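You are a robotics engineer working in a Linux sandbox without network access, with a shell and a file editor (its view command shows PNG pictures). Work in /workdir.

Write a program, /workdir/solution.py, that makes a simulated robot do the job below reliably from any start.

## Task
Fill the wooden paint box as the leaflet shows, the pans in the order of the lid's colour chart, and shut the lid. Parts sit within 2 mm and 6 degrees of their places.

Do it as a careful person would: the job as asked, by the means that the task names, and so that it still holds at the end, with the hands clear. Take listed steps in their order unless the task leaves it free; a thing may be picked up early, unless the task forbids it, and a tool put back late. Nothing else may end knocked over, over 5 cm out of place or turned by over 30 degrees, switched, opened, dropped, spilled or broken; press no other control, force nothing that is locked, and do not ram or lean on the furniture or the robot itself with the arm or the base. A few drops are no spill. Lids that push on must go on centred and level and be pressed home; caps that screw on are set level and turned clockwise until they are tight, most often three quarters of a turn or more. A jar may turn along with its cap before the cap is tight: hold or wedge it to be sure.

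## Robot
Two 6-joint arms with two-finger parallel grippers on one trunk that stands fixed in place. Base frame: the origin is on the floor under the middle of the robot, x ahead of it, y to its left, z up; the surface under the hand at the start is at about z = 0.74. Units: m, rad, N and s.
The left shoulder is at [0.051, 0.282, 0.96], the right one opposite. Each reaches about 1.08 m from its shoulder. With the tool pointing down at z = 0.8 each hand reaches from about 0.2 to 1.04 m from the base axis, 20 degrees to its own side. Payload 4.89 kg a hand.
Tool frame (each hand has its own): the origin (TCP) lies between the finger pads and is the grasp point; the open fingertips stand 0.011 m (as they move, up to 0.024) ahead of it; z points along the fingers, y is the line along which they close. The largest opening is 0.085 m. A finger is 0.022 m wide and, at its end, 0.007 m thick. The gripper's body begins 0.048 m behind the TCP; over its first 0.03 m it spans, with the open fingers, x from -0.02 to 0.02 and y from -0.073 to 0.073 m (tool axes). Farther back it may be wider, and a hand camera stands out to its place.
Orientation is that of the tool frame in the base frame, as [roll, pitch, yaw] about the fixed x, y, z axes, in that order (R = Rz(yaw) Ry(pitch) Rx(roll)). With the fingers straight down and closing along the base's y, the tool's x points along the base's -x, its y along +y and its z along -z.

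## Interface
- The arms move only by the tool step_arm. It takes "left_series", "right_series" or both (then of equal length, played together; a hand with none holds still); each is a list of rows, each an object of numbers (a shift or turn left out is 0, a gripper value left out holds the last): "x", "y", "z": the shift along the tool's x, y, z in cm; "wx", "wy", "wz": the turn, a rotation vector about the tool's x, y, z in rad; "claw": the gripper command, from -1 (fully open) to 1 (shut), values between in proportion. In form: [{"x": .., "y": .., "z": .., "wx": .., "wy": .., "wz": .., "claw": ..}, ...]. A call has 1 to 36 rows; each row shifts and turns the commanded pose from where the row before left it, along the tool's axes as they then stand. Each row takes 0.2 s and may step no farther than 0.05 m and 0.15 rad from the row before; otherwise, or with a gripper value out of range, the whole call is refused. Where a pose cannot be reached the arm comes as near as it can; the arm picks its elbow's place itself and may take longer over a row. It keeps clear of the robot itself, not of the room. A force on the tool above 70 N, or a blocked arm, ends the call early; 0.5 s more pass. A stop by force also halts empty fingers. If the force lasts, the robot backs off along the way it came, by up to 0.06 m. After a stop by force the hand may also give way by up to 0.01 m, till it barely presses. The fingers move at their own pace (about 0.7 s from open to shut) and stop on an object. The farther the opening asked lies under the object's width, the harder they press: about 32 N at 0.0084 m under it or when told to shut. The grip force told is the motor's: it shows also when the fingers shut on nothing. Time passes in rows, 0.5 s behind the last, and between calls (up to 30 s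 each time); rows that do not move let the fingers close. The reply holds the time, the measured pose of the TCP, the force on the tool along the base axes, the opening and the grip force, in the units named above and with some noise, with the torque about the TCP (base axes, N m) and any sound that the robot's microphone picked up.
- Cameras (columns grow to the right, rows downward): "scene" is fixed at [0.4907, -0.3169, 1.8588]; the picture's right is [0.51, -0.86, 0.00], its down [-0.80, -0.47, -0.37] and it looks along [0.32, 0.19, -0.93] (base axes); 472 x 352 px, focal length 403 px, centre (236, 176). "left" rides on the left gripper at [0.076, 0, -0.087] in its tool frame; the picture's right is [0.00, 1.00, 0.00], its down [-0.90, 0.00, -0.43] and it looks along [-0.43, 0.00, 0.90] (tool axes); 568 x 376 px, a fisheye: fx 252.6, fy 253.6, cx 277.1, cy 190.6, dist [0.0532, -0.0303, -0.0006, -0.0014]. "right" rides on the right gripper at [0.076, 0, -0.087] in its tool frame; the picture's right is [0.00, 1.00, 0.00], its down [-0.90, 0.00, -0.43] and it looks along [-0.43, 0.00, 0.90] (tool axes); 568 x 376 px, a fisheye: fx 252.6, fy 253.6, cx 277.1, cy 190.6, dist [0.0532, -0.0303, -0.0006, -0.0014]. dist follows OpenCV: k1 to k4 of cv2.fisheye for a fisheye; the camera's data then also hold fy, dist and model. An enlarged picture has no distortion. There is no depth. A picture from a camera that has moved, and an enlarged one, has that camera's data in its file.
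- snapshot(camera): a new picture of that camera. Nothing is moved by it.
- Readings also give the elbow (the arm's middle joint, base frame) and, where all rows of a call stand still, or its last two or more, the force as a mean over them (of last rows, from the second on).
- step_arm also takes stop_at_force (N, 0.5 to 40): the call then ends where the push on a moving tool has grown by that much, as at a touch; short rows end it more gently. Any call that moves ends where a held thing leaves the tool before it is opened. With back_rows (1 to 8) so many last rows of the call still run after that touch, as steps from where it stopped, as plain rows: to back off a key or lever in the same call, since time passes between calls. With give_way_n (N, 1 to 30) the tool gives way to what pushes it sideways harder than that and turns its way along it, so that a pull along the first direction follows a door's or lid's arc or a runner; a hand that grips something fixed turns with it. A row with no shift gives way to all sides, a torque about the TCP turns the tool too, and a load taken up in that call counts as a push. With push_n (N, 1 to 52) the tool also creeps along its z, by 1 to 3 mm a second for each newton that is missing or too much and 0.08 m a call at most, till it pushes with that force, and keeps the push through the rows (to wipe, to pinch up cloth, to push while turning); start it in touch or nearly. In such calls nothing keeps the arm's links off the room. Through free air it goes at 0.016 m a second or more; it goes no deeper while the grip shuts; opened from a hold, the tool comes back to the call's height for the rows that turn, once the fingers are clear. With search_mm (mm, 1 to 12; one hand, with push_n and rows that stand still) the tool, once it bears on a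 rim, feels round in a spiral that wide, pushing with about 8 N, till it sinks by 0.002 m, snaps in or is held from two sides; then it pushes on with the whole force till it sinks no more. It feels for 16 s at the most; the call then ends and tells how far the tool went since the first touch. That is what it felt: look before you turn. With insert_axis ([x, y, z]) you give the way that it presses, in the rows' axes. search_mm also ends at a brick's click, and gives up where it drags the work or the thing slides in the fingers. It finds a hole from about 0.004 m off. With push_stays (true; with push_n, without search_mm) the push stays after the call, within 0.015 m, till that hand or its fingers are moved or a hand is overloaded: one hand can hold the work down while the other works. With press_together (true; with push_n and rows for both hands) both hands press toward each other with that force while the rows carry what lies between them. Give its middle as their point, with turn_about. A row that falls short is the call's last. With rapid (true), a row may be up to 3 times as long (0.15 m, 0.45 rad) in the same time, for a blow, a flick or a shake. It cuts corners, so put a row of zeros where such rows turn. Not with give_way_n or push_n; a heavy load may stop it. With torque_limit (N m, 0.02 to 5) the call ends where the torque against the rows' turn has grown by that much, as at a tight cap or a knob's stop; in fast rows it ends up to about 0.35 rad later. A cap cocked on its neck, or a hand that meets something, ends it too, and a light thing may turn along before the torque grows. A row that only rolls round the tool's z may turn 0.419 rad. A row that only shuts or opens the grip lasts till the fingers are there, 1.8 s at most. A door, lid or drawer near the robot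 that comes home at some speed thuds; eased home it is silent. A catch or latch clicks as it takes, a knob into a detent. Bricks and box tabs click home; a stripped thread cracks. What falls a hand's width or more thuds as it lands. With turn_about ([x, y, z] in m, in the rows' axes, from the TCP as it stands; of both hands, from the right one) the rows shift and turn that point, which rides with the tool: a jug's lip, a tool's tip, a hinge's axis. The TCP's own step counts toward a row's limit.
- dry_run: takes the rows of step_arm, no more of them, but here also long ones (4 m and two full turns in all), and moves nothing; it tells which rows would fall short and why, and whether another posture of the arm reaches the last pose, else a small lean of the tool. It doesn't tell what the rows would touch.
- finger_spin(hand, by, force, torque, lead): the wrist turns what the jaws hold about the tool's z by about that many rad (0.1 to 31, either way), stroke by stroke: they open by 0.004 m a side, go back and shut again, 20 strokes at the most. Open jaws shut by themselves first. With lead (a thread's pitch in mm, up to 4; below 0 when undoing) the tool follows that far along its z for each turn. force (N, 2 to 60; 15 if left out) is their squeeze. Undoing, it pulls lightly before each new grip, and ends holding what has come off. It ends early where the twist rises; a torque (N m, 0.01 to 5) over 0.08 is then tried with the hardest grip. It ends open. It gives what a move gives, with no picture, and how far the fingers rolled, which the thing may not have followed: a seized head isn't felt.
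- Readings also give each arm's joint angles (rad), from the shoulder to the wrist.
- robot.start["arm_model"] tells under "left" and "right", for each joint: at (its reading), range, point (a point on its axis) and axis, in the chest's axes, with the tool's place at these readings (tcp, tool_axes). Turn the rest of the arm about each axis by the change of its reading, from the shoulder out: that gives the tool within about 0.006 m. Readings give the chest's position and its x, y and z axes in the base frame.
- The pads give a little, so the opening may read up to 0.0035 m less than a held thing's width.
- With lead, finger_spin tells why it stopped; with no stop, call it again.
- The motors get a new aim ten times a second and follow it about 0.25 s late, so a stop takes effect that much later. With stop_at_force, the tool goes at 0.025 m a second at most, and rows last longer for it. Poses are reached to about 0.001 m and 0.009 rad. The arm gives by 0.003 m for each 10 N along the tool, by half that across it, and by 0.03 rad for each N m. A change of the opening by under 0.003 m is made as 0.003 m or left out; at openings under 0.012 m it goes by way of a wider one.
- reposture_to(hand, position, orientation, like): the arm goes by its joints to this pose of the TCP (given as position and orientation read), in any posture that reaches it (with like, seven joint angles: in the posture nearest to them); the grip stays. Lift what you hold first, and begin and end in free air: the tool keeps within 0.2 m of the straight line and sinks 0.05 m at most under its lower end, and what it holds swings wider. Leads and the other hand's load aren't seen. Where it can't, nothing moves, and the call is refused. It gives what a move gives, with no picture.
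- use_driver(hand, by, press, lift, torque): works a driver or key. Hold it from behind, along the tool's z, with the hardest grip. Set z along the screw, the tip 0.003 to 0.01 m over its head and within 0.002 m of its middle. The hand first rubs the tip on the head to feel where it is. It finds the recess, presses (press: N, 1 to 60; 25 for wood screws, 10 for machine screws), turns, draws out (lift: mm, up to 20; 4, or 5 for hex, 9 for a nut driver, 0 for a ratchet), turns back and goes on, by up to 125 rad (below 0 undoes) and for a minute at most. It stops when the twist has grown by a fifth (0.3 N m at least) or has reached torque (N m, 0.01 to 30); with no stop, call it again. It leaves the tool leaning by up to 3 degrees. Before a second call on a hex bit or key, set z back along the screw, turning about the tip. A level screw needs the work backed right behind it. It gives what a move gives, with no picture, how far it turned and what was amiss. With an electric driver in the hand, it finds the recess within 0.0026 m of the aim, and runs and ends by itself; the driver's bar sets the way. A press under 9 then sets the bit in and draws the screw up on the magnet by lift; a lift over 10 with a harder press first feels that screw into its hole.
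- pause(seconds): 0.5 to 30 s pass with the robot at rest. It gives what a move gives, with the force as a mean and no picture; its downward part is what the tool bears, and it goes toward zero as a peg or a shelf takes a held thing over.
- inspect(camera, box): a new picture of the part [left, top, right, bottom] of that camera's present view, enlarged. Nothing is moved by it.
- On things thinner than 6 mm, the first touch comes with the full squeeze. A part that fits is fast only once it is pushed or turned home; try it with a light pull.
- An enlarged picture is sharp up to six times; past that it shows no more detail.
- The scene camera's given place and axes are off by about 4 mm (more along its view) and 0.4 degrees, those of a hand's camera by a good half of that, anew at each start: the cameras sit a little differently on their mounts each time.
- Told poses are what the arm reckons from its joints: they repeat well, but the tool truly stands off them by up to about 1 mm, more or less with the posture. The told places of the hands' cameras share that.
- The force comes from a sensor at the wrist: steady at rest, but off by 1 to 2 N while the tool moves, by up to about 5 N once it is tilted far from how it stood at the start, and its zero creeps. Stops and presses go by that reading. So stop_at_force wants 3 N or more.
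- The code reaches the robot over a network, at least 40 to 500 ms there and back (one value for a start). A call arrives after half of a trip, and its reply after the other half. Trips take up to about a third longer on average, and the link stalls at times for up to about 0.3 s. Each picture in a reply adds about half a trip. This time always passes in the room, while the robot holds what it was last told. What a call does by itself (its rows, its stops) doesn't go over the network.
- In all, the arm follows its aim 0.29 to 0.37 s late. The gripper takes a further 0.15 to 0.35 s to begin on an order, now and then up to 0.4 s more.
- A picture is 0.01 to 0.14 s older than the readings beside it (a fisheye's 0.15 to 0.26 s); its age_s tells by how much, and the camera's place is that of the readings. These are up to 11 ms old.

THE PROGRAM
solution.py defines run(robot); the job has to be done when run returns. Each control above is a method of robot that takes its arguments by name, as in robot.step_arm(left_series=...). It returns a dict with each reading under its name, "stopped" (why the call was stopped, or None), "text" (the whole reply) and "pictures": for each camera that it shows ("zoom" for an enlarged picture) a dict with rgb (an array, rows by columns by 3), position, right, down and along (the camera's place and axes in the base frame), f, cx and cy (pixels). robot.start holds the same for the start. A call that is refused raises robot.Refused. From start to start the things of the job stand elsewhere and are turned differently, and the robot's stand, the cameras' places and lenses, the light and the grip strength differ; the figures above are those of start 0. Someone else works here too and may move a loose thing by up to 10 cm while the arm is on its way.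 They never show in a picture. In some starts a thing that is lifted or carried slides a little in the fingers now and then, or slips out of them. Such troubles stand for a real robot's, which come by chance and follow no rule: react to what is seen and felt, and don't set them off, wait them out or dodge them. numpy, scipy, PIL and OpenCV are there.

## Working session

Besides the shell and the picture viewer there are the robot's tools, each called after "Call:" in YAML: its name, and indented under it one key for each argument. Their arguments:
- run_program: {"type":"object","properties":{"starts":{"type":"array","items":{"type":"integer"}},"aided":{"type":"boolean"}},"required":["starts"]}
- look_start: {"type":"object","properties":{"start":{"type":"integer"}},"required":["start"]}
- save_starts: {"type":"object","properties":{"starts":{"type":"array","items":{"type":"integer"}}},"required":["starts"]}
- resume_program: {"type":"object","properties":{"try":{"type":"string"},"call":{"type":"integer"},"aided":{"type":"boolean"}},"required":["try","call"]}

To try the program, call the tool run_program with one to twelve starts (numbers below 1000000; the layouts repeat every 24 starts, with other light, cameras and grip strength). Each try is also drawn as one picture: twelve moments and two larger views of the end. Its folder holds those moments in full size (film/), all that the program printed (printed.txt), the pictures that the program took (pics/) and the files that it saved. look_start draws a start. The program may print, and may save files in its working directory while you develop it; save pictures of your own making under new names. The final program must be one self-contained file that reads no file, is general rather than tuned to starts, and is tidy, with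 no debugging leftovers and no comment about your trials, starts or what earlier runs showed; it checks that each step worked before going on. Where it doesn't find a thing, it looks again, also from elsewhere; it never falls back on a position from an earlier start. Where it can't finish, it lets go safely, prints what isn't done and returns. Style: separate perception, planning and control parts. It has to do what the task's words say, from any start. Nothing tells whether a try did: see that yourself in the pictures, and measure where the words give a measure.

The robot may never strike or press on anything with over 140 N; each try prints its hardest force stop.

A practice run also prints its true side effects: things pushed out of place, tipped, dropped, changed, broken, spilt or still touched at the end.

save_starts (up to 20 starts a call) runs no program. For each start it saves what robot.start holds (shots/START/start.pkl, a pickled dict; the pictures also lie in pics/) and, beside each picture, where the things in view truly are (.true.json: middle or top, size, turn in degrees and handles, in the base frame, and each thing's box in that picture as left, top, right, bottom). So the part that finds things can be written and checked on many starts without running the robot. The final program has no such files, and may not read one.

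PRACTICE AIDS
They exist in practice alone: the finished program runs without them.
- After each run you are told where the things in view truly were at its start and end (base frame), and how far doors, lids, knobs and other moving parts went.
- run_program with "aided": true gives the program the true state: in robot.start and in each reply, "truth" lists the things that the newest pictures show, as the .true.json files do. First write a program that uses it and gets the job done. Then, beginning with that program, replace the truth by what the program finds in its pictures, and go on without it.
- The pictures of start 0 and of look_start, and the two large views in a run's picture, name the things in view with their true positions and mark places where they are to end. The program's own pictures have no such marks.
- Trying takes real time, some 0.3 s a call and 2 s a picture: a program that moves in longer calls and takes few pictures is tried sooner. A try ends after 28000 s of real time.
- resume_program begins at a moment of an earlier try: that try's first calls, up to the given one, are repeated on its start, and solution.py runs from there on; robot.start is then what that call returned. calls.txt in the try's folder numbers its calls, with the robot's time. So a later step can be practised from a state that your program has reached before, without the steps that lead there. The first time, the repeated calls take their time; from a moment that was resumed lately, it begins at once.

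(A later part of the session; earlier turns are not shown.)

Call:
run_program:
  starts: [2016,2017,2018,2019,2020,2021,2022,2023,2024,2025,2026,2027]

```text
start 2016: the program ran to its end; ended at 609 s after 274 calls; force stops 0; side effects: none; picture: runs/025_start2016/film.png
truly, at the start (base frame, m): wooden paint box middle [0.873, -0.013, 0.751], turned 20.0 degrees; large green pan middle [0.679, 0.326, 0.748], turned 79.0 degrees; large red pan middle [0.681, 0.19, 0.748], turned -14.0 degrees; large blue pan middle [0.8, 0.231, 0.748], turned 87.0 degrees; large yellow pan middle [0.887, 0.157, 0.748], turned -62.0 degrees; large black pan middle [0.973, 0.22, 0.748], turned 80.0 degrees; large pink pan middle [0.687, 0.093, 0.748], turned -158.0 degrees; large brown pan middle [0.722, -0.333, 0.748], turned 88.0 degrees; large teal pan middle [0.825, -0.301, 0.748], turned 108.0 degrees; large orange pan middle [0.682, -0.245, 0.748], turned -155.0 degrees; large purple pan middle [0.765, -0.175, 0.748], turned -64.0 degrees; steel water cup middle [0.695, -0.059, 0.751], turned -178.0 degrees; white wax block middle [0.94, 0.341, 0.747], turned -109.0 degrees; travel brush middle [0.909, -0.276, 0.747], turned 153.0 degrees; paint box lid middle [0.824, 0.122, 0.824], turned to 125.0 degrees (shut 0.0, open 125.0)
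truly, at the end (base frame, m): wooden paint box middle [0.869, -0.008, 0.751], turned 21.0 degrees; large green pan middle [0.846, -0.032, 0.763], turned 21.0 degrees; large red pan middle [0.823, 0.026, 0.763], turned 22.0 degrees; large blue pan middle [0.788, -0.054, 0.763], turned -159.0 degrees; large yellow pan middle [0.765, 0.004, 0.763], turned 21.0 degrees; large black pan middle [0.903, -0.009, 0.763], turned -158.0 degrees; large pink pan middle [0.852, 0.038, 0.763], turned -159.0 degrees; large brown pan middle [0.875, -0.021, 0.763], turned -158.0 degrees; large teal pan middle [0.817, -0.043, 0.763], turned -159.0 degrees; large orange pan middle [0.794, 0.015, 0.763], turned -159.0 degrees; large purple pan middle [0.88, 0.049, 0.763], turned 22.0 degrees; steel water cup middle [0.929, 0.066, 0.761], turned -38.0 degrees; travel brush middle [0.891, -0.065, 0.765], turned -93.0 degrees
truly, parts that move: paint box lid turns from 0 (shut) to 125 (open) degrees: 125 at the start, -0 to 125 on the way, -0 at the end
The box is filled and shut.

start 2017: the program ran to its end; ended at 555 s after 267 calls; force stops 0; side effects: none; picture: runs/025_start2017/film.png
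truly, at the start (base frame, m): wooden paint box middle [0.803, -0.18, 0.751], turned -87.0 degrees; large green pan middle [0.715, 0.171, 0.748], turned 95.0 degrees; large red pan middle [1.009, -0.075, 0.748], turned -83.0 degrees; large blue pan middle [0.654, -0.151, 0.748], turned -173.0 degrees; large yellow pan middle [0.667, 0.016, 0.748], turned -84.0 degrees; large black pan middle [0.628, -0.067, 0.748], turned 13.0 degrees; large pink pan middle [0.755, -0.009, 0.748], turned -113.0 degrees; large brown pan middle [0.58, -0.198, 0.748], turned 5.0 degrees; large teal pan middle [0.612, -0.456, 0.748], turned -35.0 degrees; large orange pan middle [0.644, -0.28, 0.748], turned 112.0 degrees; large purple pan middle [0.896, -0.426, 0.748], turned 103.0 degrees; steel water cup middle [0.712, -0.435, 0.751], turned -39.0 degrees; white wax block middle [0.782, 0.068, 0.747], turned 175.0 degrees; travel brush middle [0.809, -0.417, 0.747], turned 177.0 degrees; paint box lid middle [0.947, -0.172, 0.824], turned to 125.0 degrees (shut 0.0, open 125.0)
truly, at the end (base frame, m): wooden paint box middle [0.802, -0.183, 0.751], turned -87.0 degrees; large green pan middle [0.786, -0.154, 0.763], turned 93.0 degrees; large red pan middle [0.848, -0.15, 0.763], turned -87.0 degrees; large blue pan middle [0.783, -0.092, 0.763], turned -87.0 degrees; large yellow pan middle [0.845, -0.089, 0.763], turned -87.0 degrees; large black pan middle [0.79, -0.216, 0.763], turned 93.0 degrees; large pink pan middle [0.85, -0.181, 0.763], turned -87.0 degrees; large brown pan middle [0.788, -0.185, 0.763], turned 93.0 degrees; large teal pan middle [0.784, -0.123, 0.763], turned 93.0 degrees; large orange pan middle [0.847, -0.12, 0.763], turned -87.0 degrees; large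 purple pan middle [0.851, -0.212, 0.763], turned -87.0 degrees; steel water cup middle [0.852, -0.263, 0.761], turned -20.0 degrees; white wax block middle [0.792, -0.267, 0.764], turned 93.0 degrees; travel brush middle [0.74, -0.187, 0.765], turned 159.0 degrees
truly, parts that move: paint box lid turns from 0 (shut) to 125 (open) degrees: 125 at the start, -0 to 125 on the way, -0 at the end
Trying again: the brush isn't where it was.
The box is filled and shut.

start 2018: the program ran to its end; ended at 630 s after 276 calls; force stops 0; side effects: none; picture: runs/025_start2018/film.png
truly, at the start (base frame, m): wooden paint box middle [0.88, -0.118, 0.751], turned -16.0 degrees; large green pan middle [0.822, 0.098, 0.748], turned -105.0 degrees; large red pan middle [0.693, -0.249, 0.748], turned 57.0 degrees; large blue pan middle [0.638, 0.201, 0.748], turned -119.0 degrees; large yellow pan middle [0.715, 0.221, 0.748], turned 152.0 degrees; large black pan middle [0.661, -0.034, 0.748], turned -149.0 degrees; large pink pan middle [0.657, 0.119, 0.748], turned 138.0 degrees; large brown pan middle [0.611, -0.274, 0.748], turned -47.0 degrees; large teal pan middle [0.635, -0.198, 0.748], turned -167.0 degrees; large orange pan middle [0.689, -0.317, 0.748], turned -79.0 degrees; large purple pan middle [0.578, -0.363, 0.748], turned -12.0 degrees; steel water cup middle [0.77, -0.413, 0.751], turned -163.0 degrees; white wax block middle [0.917, 0.12, 0.747], turned 39.0 degrees; travel brush middle [0.861, -0.403, 0.747], turned 151.0 degrees; paint box lid middle [0.92, 0.021, 0.824], turned to 125.0 degrees (shut 0.0, open 125.0); paint box leaflet middle [1.011, -0.523, 0.873], turned -91.0 degrees
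truly, at the end (base frame, m): wooden paint box middle [0.878, -0.118, 0.751], turned -16.0 degrees; large green pan middle [0.846, -0.123, 0.763], turned -16.0 degrees; large red pan middle [0.863, -0.063, 0.763], turned -16.0 degrees; large blue pan middle [0.786, -0.105, 0.763], turned 164.0 degrees; large yellow pan middle [0.804, -0.046, 0.763], turned 164.0 degrees; large black pan middle [0.905, -0.141, 0.763], turned 164.0 degrees; large pink pan middle [0.893, -0.072, 0.763], turned 163.0 degrees; large brown pan middle [0.876, -0.131, 0.763], turned -16.0 degrees; large teal pan middle [0.816, -0.114, 0.763], turned 163.0 degrees; large orange pan middle [0.834, -0.055, 0.763], turned -16.0 degrees; large purple pan middle [0.922, -0.081, 0.763], turned -16.0 degrees; steel water cup middle [0.971, -0.096, 0.761], turned -105.0 degrees; white wax block middle [0.954, -0.155, 0.764], turned -17.0 degrees; travel brush middle [0.862, -0.178, 0.765], turned -131.0 degrees
truly, parts that move: paint box lid turns from 0 (shut) to 125 (open) degrees: 125 at the start, -0 to 125 on the way, -0 at the end
Trying again: a part slipped out of the fingers.
Trying again: the wax block isn't where it was.
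The box is filled and shut.

start 2019: the program ran to its end; ended at 578 s after 255 calls; force stops 0; side effects: none; picture: runs/025_start2019/film.png
truly, at the start (base frame, m): wooden paint box middle [0.687, 0.058, 0.751], turned 5.0 degrees; large green pan middle [0.793, 0.221, 0.748], turned 49.0 degrees; large red pan middle [0.659, 0.232, 0.748], turned -144.0 degrees; large blue pan middle [0.793, 0.308, 0.748], turned -145.0 degrees; large yellow pan middle [0.621, 0.392, 0.748], turned 96.0 degrees; large black pan middle [0.874, 0.375, 0.748], turned -13.0 degrees; large pink pan middle [1.021, 0.225, 0.748], turned -9.0 degrees; large brown pan middle [0.978, 0.023, 0.748], turned -170.0 degrees; large teal pan middle [0.641, -0.101, 0.748], turned -110.0 degrees; large orange pan middle [0.859, -0.041, 0.748], turned 176.0 degrees; large purple pan middle [0.753, -0.313, 0.748], turned -22.0 degrees; steel water cup middle [0.651, -0.219, 0.751], turned 113.0 degrees; white wax block middle [0.708, 0.361, 0.747], turned 73.0 degrees; travel brush middle [0.768, -0.172, 0.747], turned 170.0 degrees; paint box lid middle [0.674, 0.202, 0.824], turned to 125.0 degrees (shut 0.0, open 125.0)
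truly, at the end (base frame, m): wooden paint box middle [0.687, 0.057, 0.751], turned 5.0 degrees; large green pan middle [0.658, 0.04, 0.763], turned 5.0 degrees; large red pan middle [0.653, 0.102, 0.763], turned -175.0 degrees; large blue pan middle [0.596, 0.034, 0.763], turned 6.0 degrees; large yellow pan middle [0.591, 0.096, 0.763], turned 5.0 degrees; large black pan middle [0.72, 0.046, 0.763], turned 5.0 degrees; large pink pan middle [0.683, 0.105, 0.763], turned 5.0 degrees; large brown pan middle [0.689, 0.042, 0.763], turned -175.0 degrees; large teal pan middle [0.627, 0.037, 0.763], turned -175.0 degrees; large orange pan middle [0.622, 0.099, 0.763], turned -174.0 degrees; white wax block middle [0.77, 0.05, 0.764], turned -174.0 degrees; travel brush middle [0.693, -0.006, 0.765], turned -109.0 degrees
truly, parts that move: paint box lid turns from 0 (shut) to 125 (open) degrees: 125 at the start, -0 to 125 on the way, -0 at the end
The box is filled and shut.

start 2020: the program ran to its end; ended at 685 s after 302 calls; force stops 0; side effects: none; picture: runs/025_start2020/film.png
truly, at the start (base frame, m): wooden paint box middle [0.882, -0.095, 0.751], turned 3.0 degrees; large green pan middle [0.57, 0.205, 0.748], turned -79.0 degrees; large red pan middle [0.779, 0.063, 0.748], turned 82.0 degrees; large blue pan middle [0.639, 0.155, 0.748], turned -96.0 degrees; large black pan middle [0.815, 0.175, 0.748], turned -145.0 degrees; large pink pan middle [0.687, -0.149, 0.748], turned 147.0 degrees; large brown pan middle [0.72, -0.232, 0.748], turned -180.0 degrees; large teal pan middle [0.551, -0.204, 0.748], turned 35.0 degrees; large orange pan middle [0.624, -0.292, 0.748], turned 22.0 degrees; large purple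 pan middle [0.781, -0.451, 0.748], turned 51.0 degrees; steel water cup middle [0.705, -0.407, 0.751], turned 95.0 degrees; white wax block middle [0.629, 0.031, 0.747], turned 117.0 degrees; travel brush middle [0.801, -0.297, 0.747], turned 146.0 degrees; paint box lid middle [0.875, 0.049, 0.824], turned to 125.0 degrees (shut 0.0, open 125.0)
truly, at the end (base frame, m): wooden paint box middle [0.878, -0.095, 0.751], turned 2.0 degrees; large green pan middle [0.848, -0.11, 0.763], turned -178.0 degrees; large red pan middle [0.846, -0.049, 0.763], turned -178.0 degrees; large blue pan middle [0.786, -0.113, 0.763], turned 2.0 degrees; large yellow pan middle [0.784, -0.051, 0.763], turned 2.0 degrees; large black pan middle [0.91, -0.108, 0.763], turned 2.0 degrees; large pink pan middle [0.877, -0.047, 0.763], turned -178.0 degrees; large brown pan middle [0.879, -0.109, 0.763], turned -178.0 degrees; large teal pan middle [0.817, -0.112, 0.763], turned 2.0 degrees; large orange pan middle [0.815, -0.05, 0.763], turned 2.0 degrees; large purple pan middle [0.908, -0.046, 0.763], turned 2.0 degrees; steel water cup middle [0.959, -0.046, 0.761], turned 157.0 degrees; white wax block middle [0.961, -0.106, 0.764], turned -178.0 degrees; travel brush middle [0.881, -0.158, 0.765], turned -112.0 degrees
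truly, parts that move: paint box lid turns from 0 (shut) to 125 (open) degrees: 125 at the start, -0 to 125 on the way, -0 at the end
Trying again: the fingers didn't get the blue pan.
Trying again: the blue pan isn't where it was.
The box is filled and shut.

start 2021: the program ran to its end; ended at 476 s after 238 calls; force stops 0; side effects: none; picture: runs/025_start2021/film.png
truly, at the start (base frame, m): wooden paint box middle [0.772, 0.031, 0.751], turned -92.0 degrees; large green pan middle [0.804, 0.349, 0.748], turned 61.0 degrees; large red pan middle [0.756, 0.189, 0.748], turned -24.0 degrees; large blue pan middle [0.794, 0.281, 0.748], turned 36.0 degrees; large yellow pan middle [0.842, 0.2, 0.748], turned 47.0 degrees; large black pan middle [0.552, 0.34, 0.748], turned 31.0 degrees; large pink pan middle [0.702, 0.246, 0.748], turned -103.0 degrees; large brown pan middle [0.614, 0.043, 0.748], turned 53.0 degrees; large teal pan middle [0.656, -0.345, 0.748], turned 177.0 degrees; large orange pan middle [0.692, -0.156, 0.748], turned 109.0 degrees; large purple pan middle [0.778, -0.132, 0.748], turned -2.0 degrees; steel water cup middle [0.751, -0.218, 0.751], turned -80.0 degrees; white wax block middle [0.711, 0.396, 0.747], turned 148.0 degrees; travel brush middle [0.924, -0.138, 0.747], turned 151.0 degrees; paint box lid middle [0.917, 0.026, 0.824], turned to 125.0 degrees (shut 0.0, open 125.0)
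truly, at the end (base frame, m): wooden paint box middle [0.772, 0.031, 0.751], turned -92.0 degrees; large green pan middle [0.759, 0.062, 0.763], turned -92.0 degrees; large red pan middle [0.821, 0.06, 0.763], turned -92.0 degrees; large blue pan middle [0.761, 0.123, 0.763], turned -92.0 degrees; large yellow pan middle [0.823, 0.121, 0.763], turned -92.0 degrees; large black pan middle [0.757, -0.001, 0.763], turned -92.0 degrees; large pink pan middle [0.821, 0.028, 0.763], turned 88.0 degrees; large brown pan middle [0.758, 0.03, 0.763], turned 88.0 degrees; large teal pan middle [0.761, 0.092, 0.763], turned -92.0 degrees; large orange pan middle [0.822, 0.09, 0.763], turned 88.0 degrees; large purple pan middle [0.82, -0.002, 0.763], turned 88.0 degrees; steel water cup middle [0.816, -0.054, 0.761], turned -67.0 degrees; white wax block middle [0.756, -0.052, 0.764], turned 88.0 degrees; travel brush middle [0.711, 0.033, 0.765], turned 154.0 degrees
truly, parts that move: paint box lid turns from 0 (shut) to 125 (open) degrees: 125 at the start, -0 to 125 on the way, -0 at the end
The box is filled and shut.

start 2022: the program ran to its end; ended at 545 s after 253 calls; force stops 0; side effects: none; picture: runs/025_start2022/film.png
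truly, at the start (base frame, m): wooden paint box middle [0.735, -0.062, 0.751], turned 152.0 degrees; large green pan middle [0.933, 0.088, 0.748], turned 66.0 degrees; large red pan middle [0.722, 0.108, 0.748], turned -94.0 degrees; large blue pan middle [0.842, 0.121, 0.748], turned -29.0 degrees; large yellow pan middle [0.886, 0.184, 0.748], turned -153.0 degrees; large black pan middle [0.768, 0.225, 0.748], turned 84.0 degrees; large pink pan middle [0.633, 0.141, 0.748], turned 179.0 degrees; large brown pan middle [0.578, -0.324, 0.748], turned -130.0 degrees; large teal pan middle [0.732, -0.368, 0.748], turned -120.0 degrees; large orange pan middle [0.534, -0.197, 0.748], turned 73.0 degrees; large purple pan middle [0.891, -0.262, 0.748], turned -117.0 degrees; steel water cup middle [0.76, -0.292, 0.751], turned 89.0 degrees; white wax block middle [0.539, 0.237, 0.747], turned -178.0 degrees; travel brush middle [0.822, -0.301, 0.747], turned 158.0 degrees; paint box lid middle [0.668, -0.19, 0.824], turned to 125.0 degrees (shut 0.0, open 125.0)
truly, at the end (base frame, m): wooden paint box middle [0.734, -0.064, 0.751], turned 153.0 degrees; large green pan middle [0.767, -0.065, 0.763], turned -27.0 degrees; travel brush middle [0.762, -0.009, 0.765], turned 38.0 degrees
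truly, parts that move: paint box lid turns from 0 (shut) to 125 (open) degrees: 125 at the start, -0 to 125 on the way, -0 at the end
Trying again: a part slipped out of the fingers.
The box is filled and shut.

start 2023: the program ran to its end; ended at 578 s after 262 calls; force stops 0; side effects: none; picture: runs/025_start2023/film.png
truly, at the start (base frame, m): wooden paint box middle [0.78, 0.008, 0.751], turned 0.0 degrees; large green pan middle [0.853, -0.129, 0.748], turned -48.0 degrees; large red pan middle [0.771, 0.209, 0.748], turned 36.0 degrees; large blue pan middle [0.829, 0.272, 0.748], turned 40.0 degrees; large yellow pan middle [0.943, -0.009, 0.748], turned -92.0 degrees; large black pan middle [0.933, 0.146, 0.748], turned -103.0 degrees; large pink pan middle [0.576, 0.219, 0.748], turned -101.0 degrees; large brown pan middle [0.623, -0.119, 0.748], turned -91.0 degrees; large teal pan middle [0.696, -0.202, 0.748], turned 144.0 degrees; large orange pan middle [0.824, -0.334, 0.748], turned 31.0 degrees; large purple pan middle [0.852, -0.439, 0.748], turned -47.0 degrees; steel water cup middle [0.695, -0.34, 0.751], turned -59.0 degrees; white wax block middle [0.847, -0.223, 0.747], turned 10.0 degrees; travel brush middle [0.942, -0.268, 0.747], turned 157.0 degrees; paint box lid middle [0.781, 0.153, 0.824], turned to 125.0 degrees (shut 0.0, open 125.0)
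truly, at the end (base frame, m): wooden paint box middle [0.78, 0.004, 0.751], turned -2.0 degrees; large blue pan middle [0.688, -0.007, 0.763], turned 178.0 degrees; large yellow pan middle [0.69, 0.055, 0.763], turned 178.0 degrees; large orange pan middle [0.721, 0.054, 0.763], turned -2.0 degrees
truly, parts that move: paint box lid turns from 0 (shut) to 125 (open) degrees: 125 at the start, -0 to 125 on the way, -0 at the end
The box is filled and shut.

start 2024: the program ran to its end; ended at 515 s after 248 calls; force stops 0; side effects: none; picture: runs/025_start2024/film.png
truly, at the start (base frame, m): wooden paint box middle [0.846, -0.083, 0.751], turned 10.0 degrees; large green pan middle [0.614, 0.166, 0.748], turned -21.0 degrees; large red pan middle [0.569, -0.117, 0.748], turned 158.0 degrees; large blue pan middle [0.736, 0.091, 0.748], turned -84.0 degrees; large yellow pan middle [0.562, 0.25, 0.748], turned 129.0 degrees; large black pan middle [0.555, 0.033, 0.748], turned -176.0 degrees; large pink pan middle [0.886, 0.169, 0.748], turned 32.0 degrees; large brown pan middle [0.711, -0.304, 0.748], turned 60.0 degrees; large teal pan middle [0.657, -0.423, 0.748], turned -152.0 degrees; large orange pan middle [0.61, -0.359, 0.748], turned -45.0 degrees; large purple pan middle [0.647, -0.071, 0.748], turned 29.0 degrees; steel water cup middle [0.725, -0.232, 0.751], turned -158.0 degrees; white wax block middle [0.824, 0.197, 0.747], turned 35.0 degrees; travel brush middle [0.813, -0.326, 0.747], turned 172.0 degrees; paint box lid middle [0.821, 0.059, 0.824], turned to 125.0 degrees (shut 0.0, open 125.0)
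truly, at the end (base frame, m): wooden paint box middle [0.845, -0.083, 0.751], turned 10.0 degrees; large green pan middle [0.818, -0.102, 0.763], turned 10.0 degrees; large red pan middle [0.808, -0.042, 0.763], turned -170.0 degrees; large blue pan middle [0.757, -0.113, 0.763], turned 10.0 degrees; large yellow pan middle [0.747, -0.052, 0.763], turned -170.0 degrees; large black pan middle [0.879, -0.092, 0.763], turned -170.0 degrees; large pink pan middle [0.838, -0.036, 0.763], turned -170.0 degrees; large brown pan middle [0.849, -0.097, 0.763], turned 10.0 degrees; large teal pan middle [0.788, -0.108, 0.763], turned -171.0 degrees; large orange pan middle [0.777, -0.047, 0.763], turned 10.0 degrees; large purple pan middle [0.869, -0.031, 0.763], turned 9.0 degrees; steel water cup middle [0.919, -0.024, 0.761], turned -103.0 degrees; white wax block middle [0.93, -0.083, 0.764], turned 10.0 degrees; travel brush middle [0.856, -0.144, 0.765], turned -104.0 degrees
truly, parts that move: paint box lid turns from 0 (shut) to 125 (open) degrees: 125 at the start, -0 to 125 on the way, -0 at the end
The box is filled and shut.

start 2025: the program ran to its end; ended at 523 s after 253 calls; force stops 0; side effects: none; picture: runs/025_start2025/film.png
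truly, at the start (base frame, m): wooden paint box middle [0.78, -0.019, 0.751], turned -102.0 degrees; large green pan middle [0.786, 0.183, 0.748], turned 175.0 degrees; large red pan middle [0.667, 0.15, 0.748], turned 14.0 degrees; large blue pan middle [0.837, 0.315, 0.748], turned -148.0 degrees; large yellow pan middle [0.603, -0.002, 0.748], turned 128.0 degrees; large black pan middle [0.563, 0.217, 0.748], turned -36.0 degrees; large pink pan middle [0.968, 0.208, 0.748], turned 70.0 degrees; large brown pan middle [0.712, -0.352, 0.748], turned 143.0 degrees; large teal pan middle [0.622, -0.161, 0.748], turned 170.0 degrees; large orange pan middle [0.761, -0.254, 0.748], turned -133.0 degrees; large purple pan middle [0.881, -0.247, 0.748], turned 92.0 degrees; steel water cup middle [0.808, -0.411, 0.751], turned -26.0 degrees; white wax block middle [0.689, 0.299, 0.747], turned 125.0 degrees; travel brush middle [0.809, -0.273, 0.747], turned 152.0 degrees; paint box lid middle [0.921, -0.05, 0.824], turned to 125.0 degrees (shut 0.0, open 125.0)
truly, at the end (base frame, m): wooden paint box middle [0.777, -0.018, 0.751], turned -102.0 degrees; large green pan middle [0.77, 0.014, 0.763], turned 78.0 degrees; large red pan middle [0.83, 0.001, 0.763], turned 78.0 degrees; large blue pan middle [0.782, 0.075, 0.763], turned 78.0 degrees; large yellow pan middle [0.843, 0.062, 0.763], turned 78.0 degrees; large black pan middle [0.756, -0.046, 0.763], turned -101.0 degrees; large pink pan middle [0.824, -0.029, 0.763], turned 78.0 degrees; large brown pan middle [0.763, -0.017, 0.763], turned -102.0 degrees; large teal pan middle [0.776, 0.044, 0.763], turned -102.0 degrees; large orange pan middle [0.837, 0.031, 0.763], turned -102.0 degrees; large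 purple pan middle [0.818, -0.059, 0.763], turned 78.0 degrees; steel water cup middle [0.804, -0.109, 0.761], turned -9.0 degrees; white wax block middle [0.746, -0.097, 0.764], turned 78.0 degrees; travel brush middle [0.716, -0.005, 0.765], turned 144.0 degrees
truly, parts that move: paint box lid turns from 0 (shut) to 125 (open) degrees: 125 at the start, -0 to 125 on the way, -0 at the end
The box is filled and shut.

start 2026: the program ran to its end; ended at 652 s after 294 calls; force stops 0; side effects: none; picture: runs/025_start2026/film.png
truly, at the start (base frame, m): wooden paint box middle [0.913, 0.057, 0.751], turned -9.0 degrees; large green pan middle [0.712, -0.035, 0.748], turned 154.0 degrees; large red pan middle [0.689, 0.173, 0.748], turned -52.0 degrees; large yellow pan middle [0.564, 0.052, 0.748], turned -136.0 degrees; large black pan middle [0.8, 0.256, 0.748], turned -132.0 degrees; large pink pan middle [0.675, 0.261, 0.748], turned -159.0 degrees; large brown pan middle [0.755, -0.275, 0.748], turned -84.0 degrees; large teal pan middle [0.579, -0.035, 0.748], turned 120.0 degrees; large orange pan middle [0.616, -0.214, 0.748], turned -151.0 degrees; large purple pan middle [0.634, 0.022, 0.748], turned -108.0 degrees; steel water cup middle [0.75, -0.143, 0.751], turned 148.0 degrees; white wax block middle [0.61, -0.092, 0.747], turned -10.0 degrees; travel brush middle [0.848, -0.184, 0.747], turned 137.0 degrees; paint box lid middle [0.936, 0.199, 0.824], turned to 125.0 degrees (shut 0.0, open 125.0)
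truly, at the end (base frame, m): wooden paint box middle [0.913, 0.057, 0.751], turned -9.0 degrees; large green pan middle [0.881, 0.048, 0.763], turned 171.0 degrees; large red pan middle [0.891, 0.109, 0.763], turned -10.0 degrees; large blue pan middle [0.819, 0.058, 0.763], turned 170.0 degrees; large yellow pan middle [0.83, 0.119, 0.763], turned 170.0 degrees; large black pan middle [0.942, 0.038, 0.763], turned 171.0 degrees; large pink pan middle [0.922, 0.104, 0.763], turned 171.0 degrees; large brown pan middle [0.912, 0.043, 0.763], turned -10.0 degrees; large teal pan middle [0.85, 0.052, 0.763], turned 171.0 degrees; large orange pan middle [0.86, 0.114, 0.763], turned 170.0 degrees; large purple pan middle [0.952, 0.099, 0.763], turned -9.0 degrees; steel water cup middle [1.002, 0.088, 0.761], turned 134.0 degrees; white wax block middle [0.992, 0.029, 0.764], turned -9.0 degrees; travel brush middle [0.901, -0.004, 0.765], turned -123.0 degrees
truly, parts that move: paint box lid turns from 0 (shut) to 125 (open) degrees: 125 at the start, -0 to 125 on the way, -0 at the end
Trying again: a part slipped out of the fingers.
Trying again: the fingers didn't get the water cup.
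Trying again: the water cup isn't where it was.
The box is filled and shut.

start 2027: the program ran to its end; ended at 2145 s after 701 calls; force stops 0; side effects: none; picture: runs/025_start2027/film.png
truly, at the start (base frame, m): wooden paint box middle [0.747, -0.164, 0.751], turned -80.0 degrees; large green pan middle [0.649, 0.181, 0.748], turned -78.0 degrees; large red pan middle [0.875, 0.014, 0.748], turned -105.0 degrees; large blue pan middle [0.82, 0.076, 0.748], turned 78.0 degrees; large black pan middle [0.909, 0.084, 0.748], turned 1.0 degrees; large pink pan middle [0.855, 0.189, 0.748], turned -50.0 degrees; large orange pan middle [0.864, -0.524, 0.748], turned 7.0 degrees; large purple pan middle [0.754, -0.37, 0.748], turned 7.0 degrees; steel water cup middle [0.711, -0.448, 0.751], turned -64.0 degrees; white wax block middle [1.034, 0.035, 0.747], turned -22.0 degrees; travel brush middle [0.909, -0.379, 0.747], turned 174.0 degrees; paint box lid middle [0.889, -0.139, 0.824], turned to 125.0 degrees (shut 0.0, open 125.0)
truly, at the end (base frame, m): wooden paint box middle [0.812, -0.15, 0.751], turned -79.0 degrees; large green pan middle [0.649, 0.181, 0.748], turned -78.0 degrees; large red pan middle [0.854, -0.111, 0.763], turned -79.0 degrees; large blue pan middle [0.779, -0.064, 0.779], turned -78.0 degrees; large yellow pan middle [0.781, -0.062, 0.763], turned -80.0 degrees; large black pan middle [0.909, 0.084, 0.748], turned 1.0 degrees; large pink pan middle [0.859, -0.142, 0.763], turned -80.0 degrees; large brown pan middle [0.587, -0.15, 0.748], turned -70.0 degrees; large teal pan middle [0.617, -0.24, 0.748], turned 25.0 degrees; large orange pan middle [0.848, -0.081, 0.763], turned -79.0 degrees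; large purple pan middle [0.865, -0.172, 0.763], turned -80.0 degrees; steel water cup middle [0.711, -0.448, 0.751], turned -64.0 degrees; white wax block middle [1.034, 0.035, 0.747], turned -22.0 degrees; travel brush middle [0.909, -0.379, 0.747], turned 174.0 degrees
truly, parts that move: paint box lid turns from 0 (shut) to 125 (open) degrees: 125 at the start, 73.6 to 125 on the way, 125 at the end
Trying again: the box has been moved.
Trying again: the blue pan doesn't go into its well.
Trying again: the blue pan doesn't go into its well.
Trying again: the blue pan doesn't go into its well.
Trying again: the blue pan doesn't go into its well.
Trying again: a part slipped out of the fingers.
Trying again: the blue pan doesn't go into its well.
Trying again: the blue pan doesn't go into its well.
Trying again: the blue pan doesn't go into its well.
Trying again: the blue pan doesn't go into its well.
Trying again: the blue pan doesn't go into its well.
Trying again: the blue pan doesn't go into its well.
Trying again: the blue pan doesn't go into its well.
Trying again: the blue pan doesn't go into its well.
Trying again: the blue pan doesn't go into its well.
Trying again: the blue pan doesn't go into its well.
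Trying again: the blue pan doesn't go into its well.
Trying again: the blue pan doesn't go into its well.
Trying again: the blue pan doesn't go into its well.
Trying again: the blue pan doesn't go into its well.
Trying again: the blue pan doesn't go into its well.
Trying again: the blue pan doesn't go into its well.
Trying again: the blue pan doesn't go into its well.
Trying again: the blue pan doesn't go into its well.
Giving up: a step failed time and again (Defeat).
Not done: the blue pan isn't in its place; the teal pan isn't in its place; the green pan isn't in its place; the brown pan isn't in its place; the black pan isn't in its place; the wax block isn't in its place; the water cup isn't in its place; the brush isn't in its place; the lid isn't shut.
```

```bash
cd /workdir; ls runs | tail -15; cat runs/025_start2027/printed.txt | head -50; head -60 runs/025_start2027/calls.txt | cut -c1-200; ls runs/025_start2027/pics | head -80
```

```text
024_start1029
024_start1030
024_start1031
025_start2016
025_start2017
025_start2018
025_start2019
025_start2020
025_start2021
025_start2022
025_start2023
025_start2024
025_start2025
025_start2026
025_start2027
Trying again: the box has been moved.
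Trying again: the blue pan doesn't go into its well.
Trying again: the blue pan doesn't go into its well.
Trying again: the blue pan doesn't go into its well.
Trying again: the blue pan doesn't go into its well.
Trying again: a part slipped out of the fingers.
Trying again: the blue pan doesn't go into its well.
Trying again: the blue pan doesn't go into its well.
Trying again: the blue pan doesn't go into its well.
Trying again: the blue pan doesn't go into its well.
Trying again: the blue pan doesn't go into its well.
Trying again: the blue pan doesn't go into its well.
Trying again: the blue pan doesn't go into its well.
Trying again: the blue pan doesn't go into its well.
Trying again: the blue pan doesn't go into its well.
Trying again: the blue pan doesn't go into its well.
Trying again: the blue pan doesn't go into its well.
Trying again: the blue pan doesn't go into its well.
Trying again: the blue pan doesn't go into its well.
Trying again: the blue pan doesn't go into its well.
Trying again: the blue pan doesn't go into its well.
Trying again: the blue pan doesn't go into its well.
Trying again: the blue pan doesn't go into its well.
Trying again: the blue pan doesn't go into its well.
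Giving up: a step failed time and again (Defeat).
Not done: the blue pan isn't in its place; the teal pan isn't in its place; the green pan isn't in its place; the brown pan isn't in its place; the black pan isn't in its place; the wax block isn't in its place; the water cup isn't in its place; the brush isn't in its place; the lid isn't shut.
1 3.1 s step_arm
2 5.0 s step_arm
3 5.2 s inspect
4 5.4 s snapshot
5 7.6 s step_arm
6 7.7 s snapshot
7 9.5 s step_arm
8 9.6 s snapshot
9 12.3 s step_arm
10 12.4 s snapshot
11 14.2 s step_arm
12 14.3 s snapshot
13 16.6 s step_arm
14 16.7 s snapshot
15 20.1 s step_arm
16 22.3 s step_arm
17 22.4 s inspect
18 22.6 s snapshot
19 24.9 s step_arm
20 24.9 s snapshot
21 27.0 s step_arm
22 27.1 s snapshot
23 29.5 s step_arm
24 29.6 s snapshot
25 31.5 s step_arm
26 31.6 s snapshot
27 33.8 s step_arm
28 34.0 s snapshot
29 36.8 s step_arm
30 48.6 s inspect
31 78.3 s step_arm
32 78.5 s snapshot
33 82.2 s step_arm
34 82.3 s snapshot
35 98.0 s step_arm
36 100.6 s step_arm
37 100.7 s snapshot
38 110.4 s step_arm
39 117.2 s step_arm
40 117.5 s snapshot
41 133.7 s step_arm
42 133.8 s inspect
43 136.0 s step_arm
44 143.5 s step_arm
45 145.9 s step_arm
46 148.5 s pause
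47 148.6 s snapshot
48 157.6 s step_arm
49 159.2 s step_arm
50 159.2 s inspect
51 159.9 s inspect
52 161.9 s step_arm
53 164.1 s step_arm
54 165.5 s step_arm
55 167.6 s step_arm
56 174.0 s step_arm
57 177.4 s step_arm
58 178.9 s step_arm
59 180.7 s step_arm
60 186.4 s step_arm
000_left.json
000_left.png
000_right.json
000_right.png
000_scene.json
000_scene.png
004_zoom.json
004_zoom.png
005_left.json
005_left.png
007_left.json
007_left.png
009_left.json
009_left.png
012_left.json
012_left.png
014_left.json
014_left.png
016_left.json
016_left.png
020_zoom.json
020_zoom.png
021_right.json
021_right.png
023_right.json
023_right.png
026_right.json
026_right.png
028_right.json
028_right.png
030_right.json
030_right.png
033_right.json
033_right.png
035_zoom.json
035_zoom.png
039_left.json
039_left.png
041_left.json
041_left.png
045_left.json
045_left.png
050_right.json
050_right.png
053_zoom.json
053_zoom.png
059_right.json
059_right.png
063_zoom.json
063_zoom.png
064_zoom.json
064_zoom.png
076_right.json
076_right.png
079_zoom.json
079_zoom.png
080_right.json
080_right.png
086_right.json
086_right.png
089_zoom.json
089_zoom.png
090_zoom.json
090_zoom.png
103_zoom.json
103_zoom.png
104_right.json
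104_right.png
110_right.json
110_right.png
113_zoom.json
113_zoom.png
114_zoom.json
114_zoom.png
126_zoom.json
126_zoom.png
127_zoom.json
127_zoom.png
133_zoom.json
133_zoom.png
```

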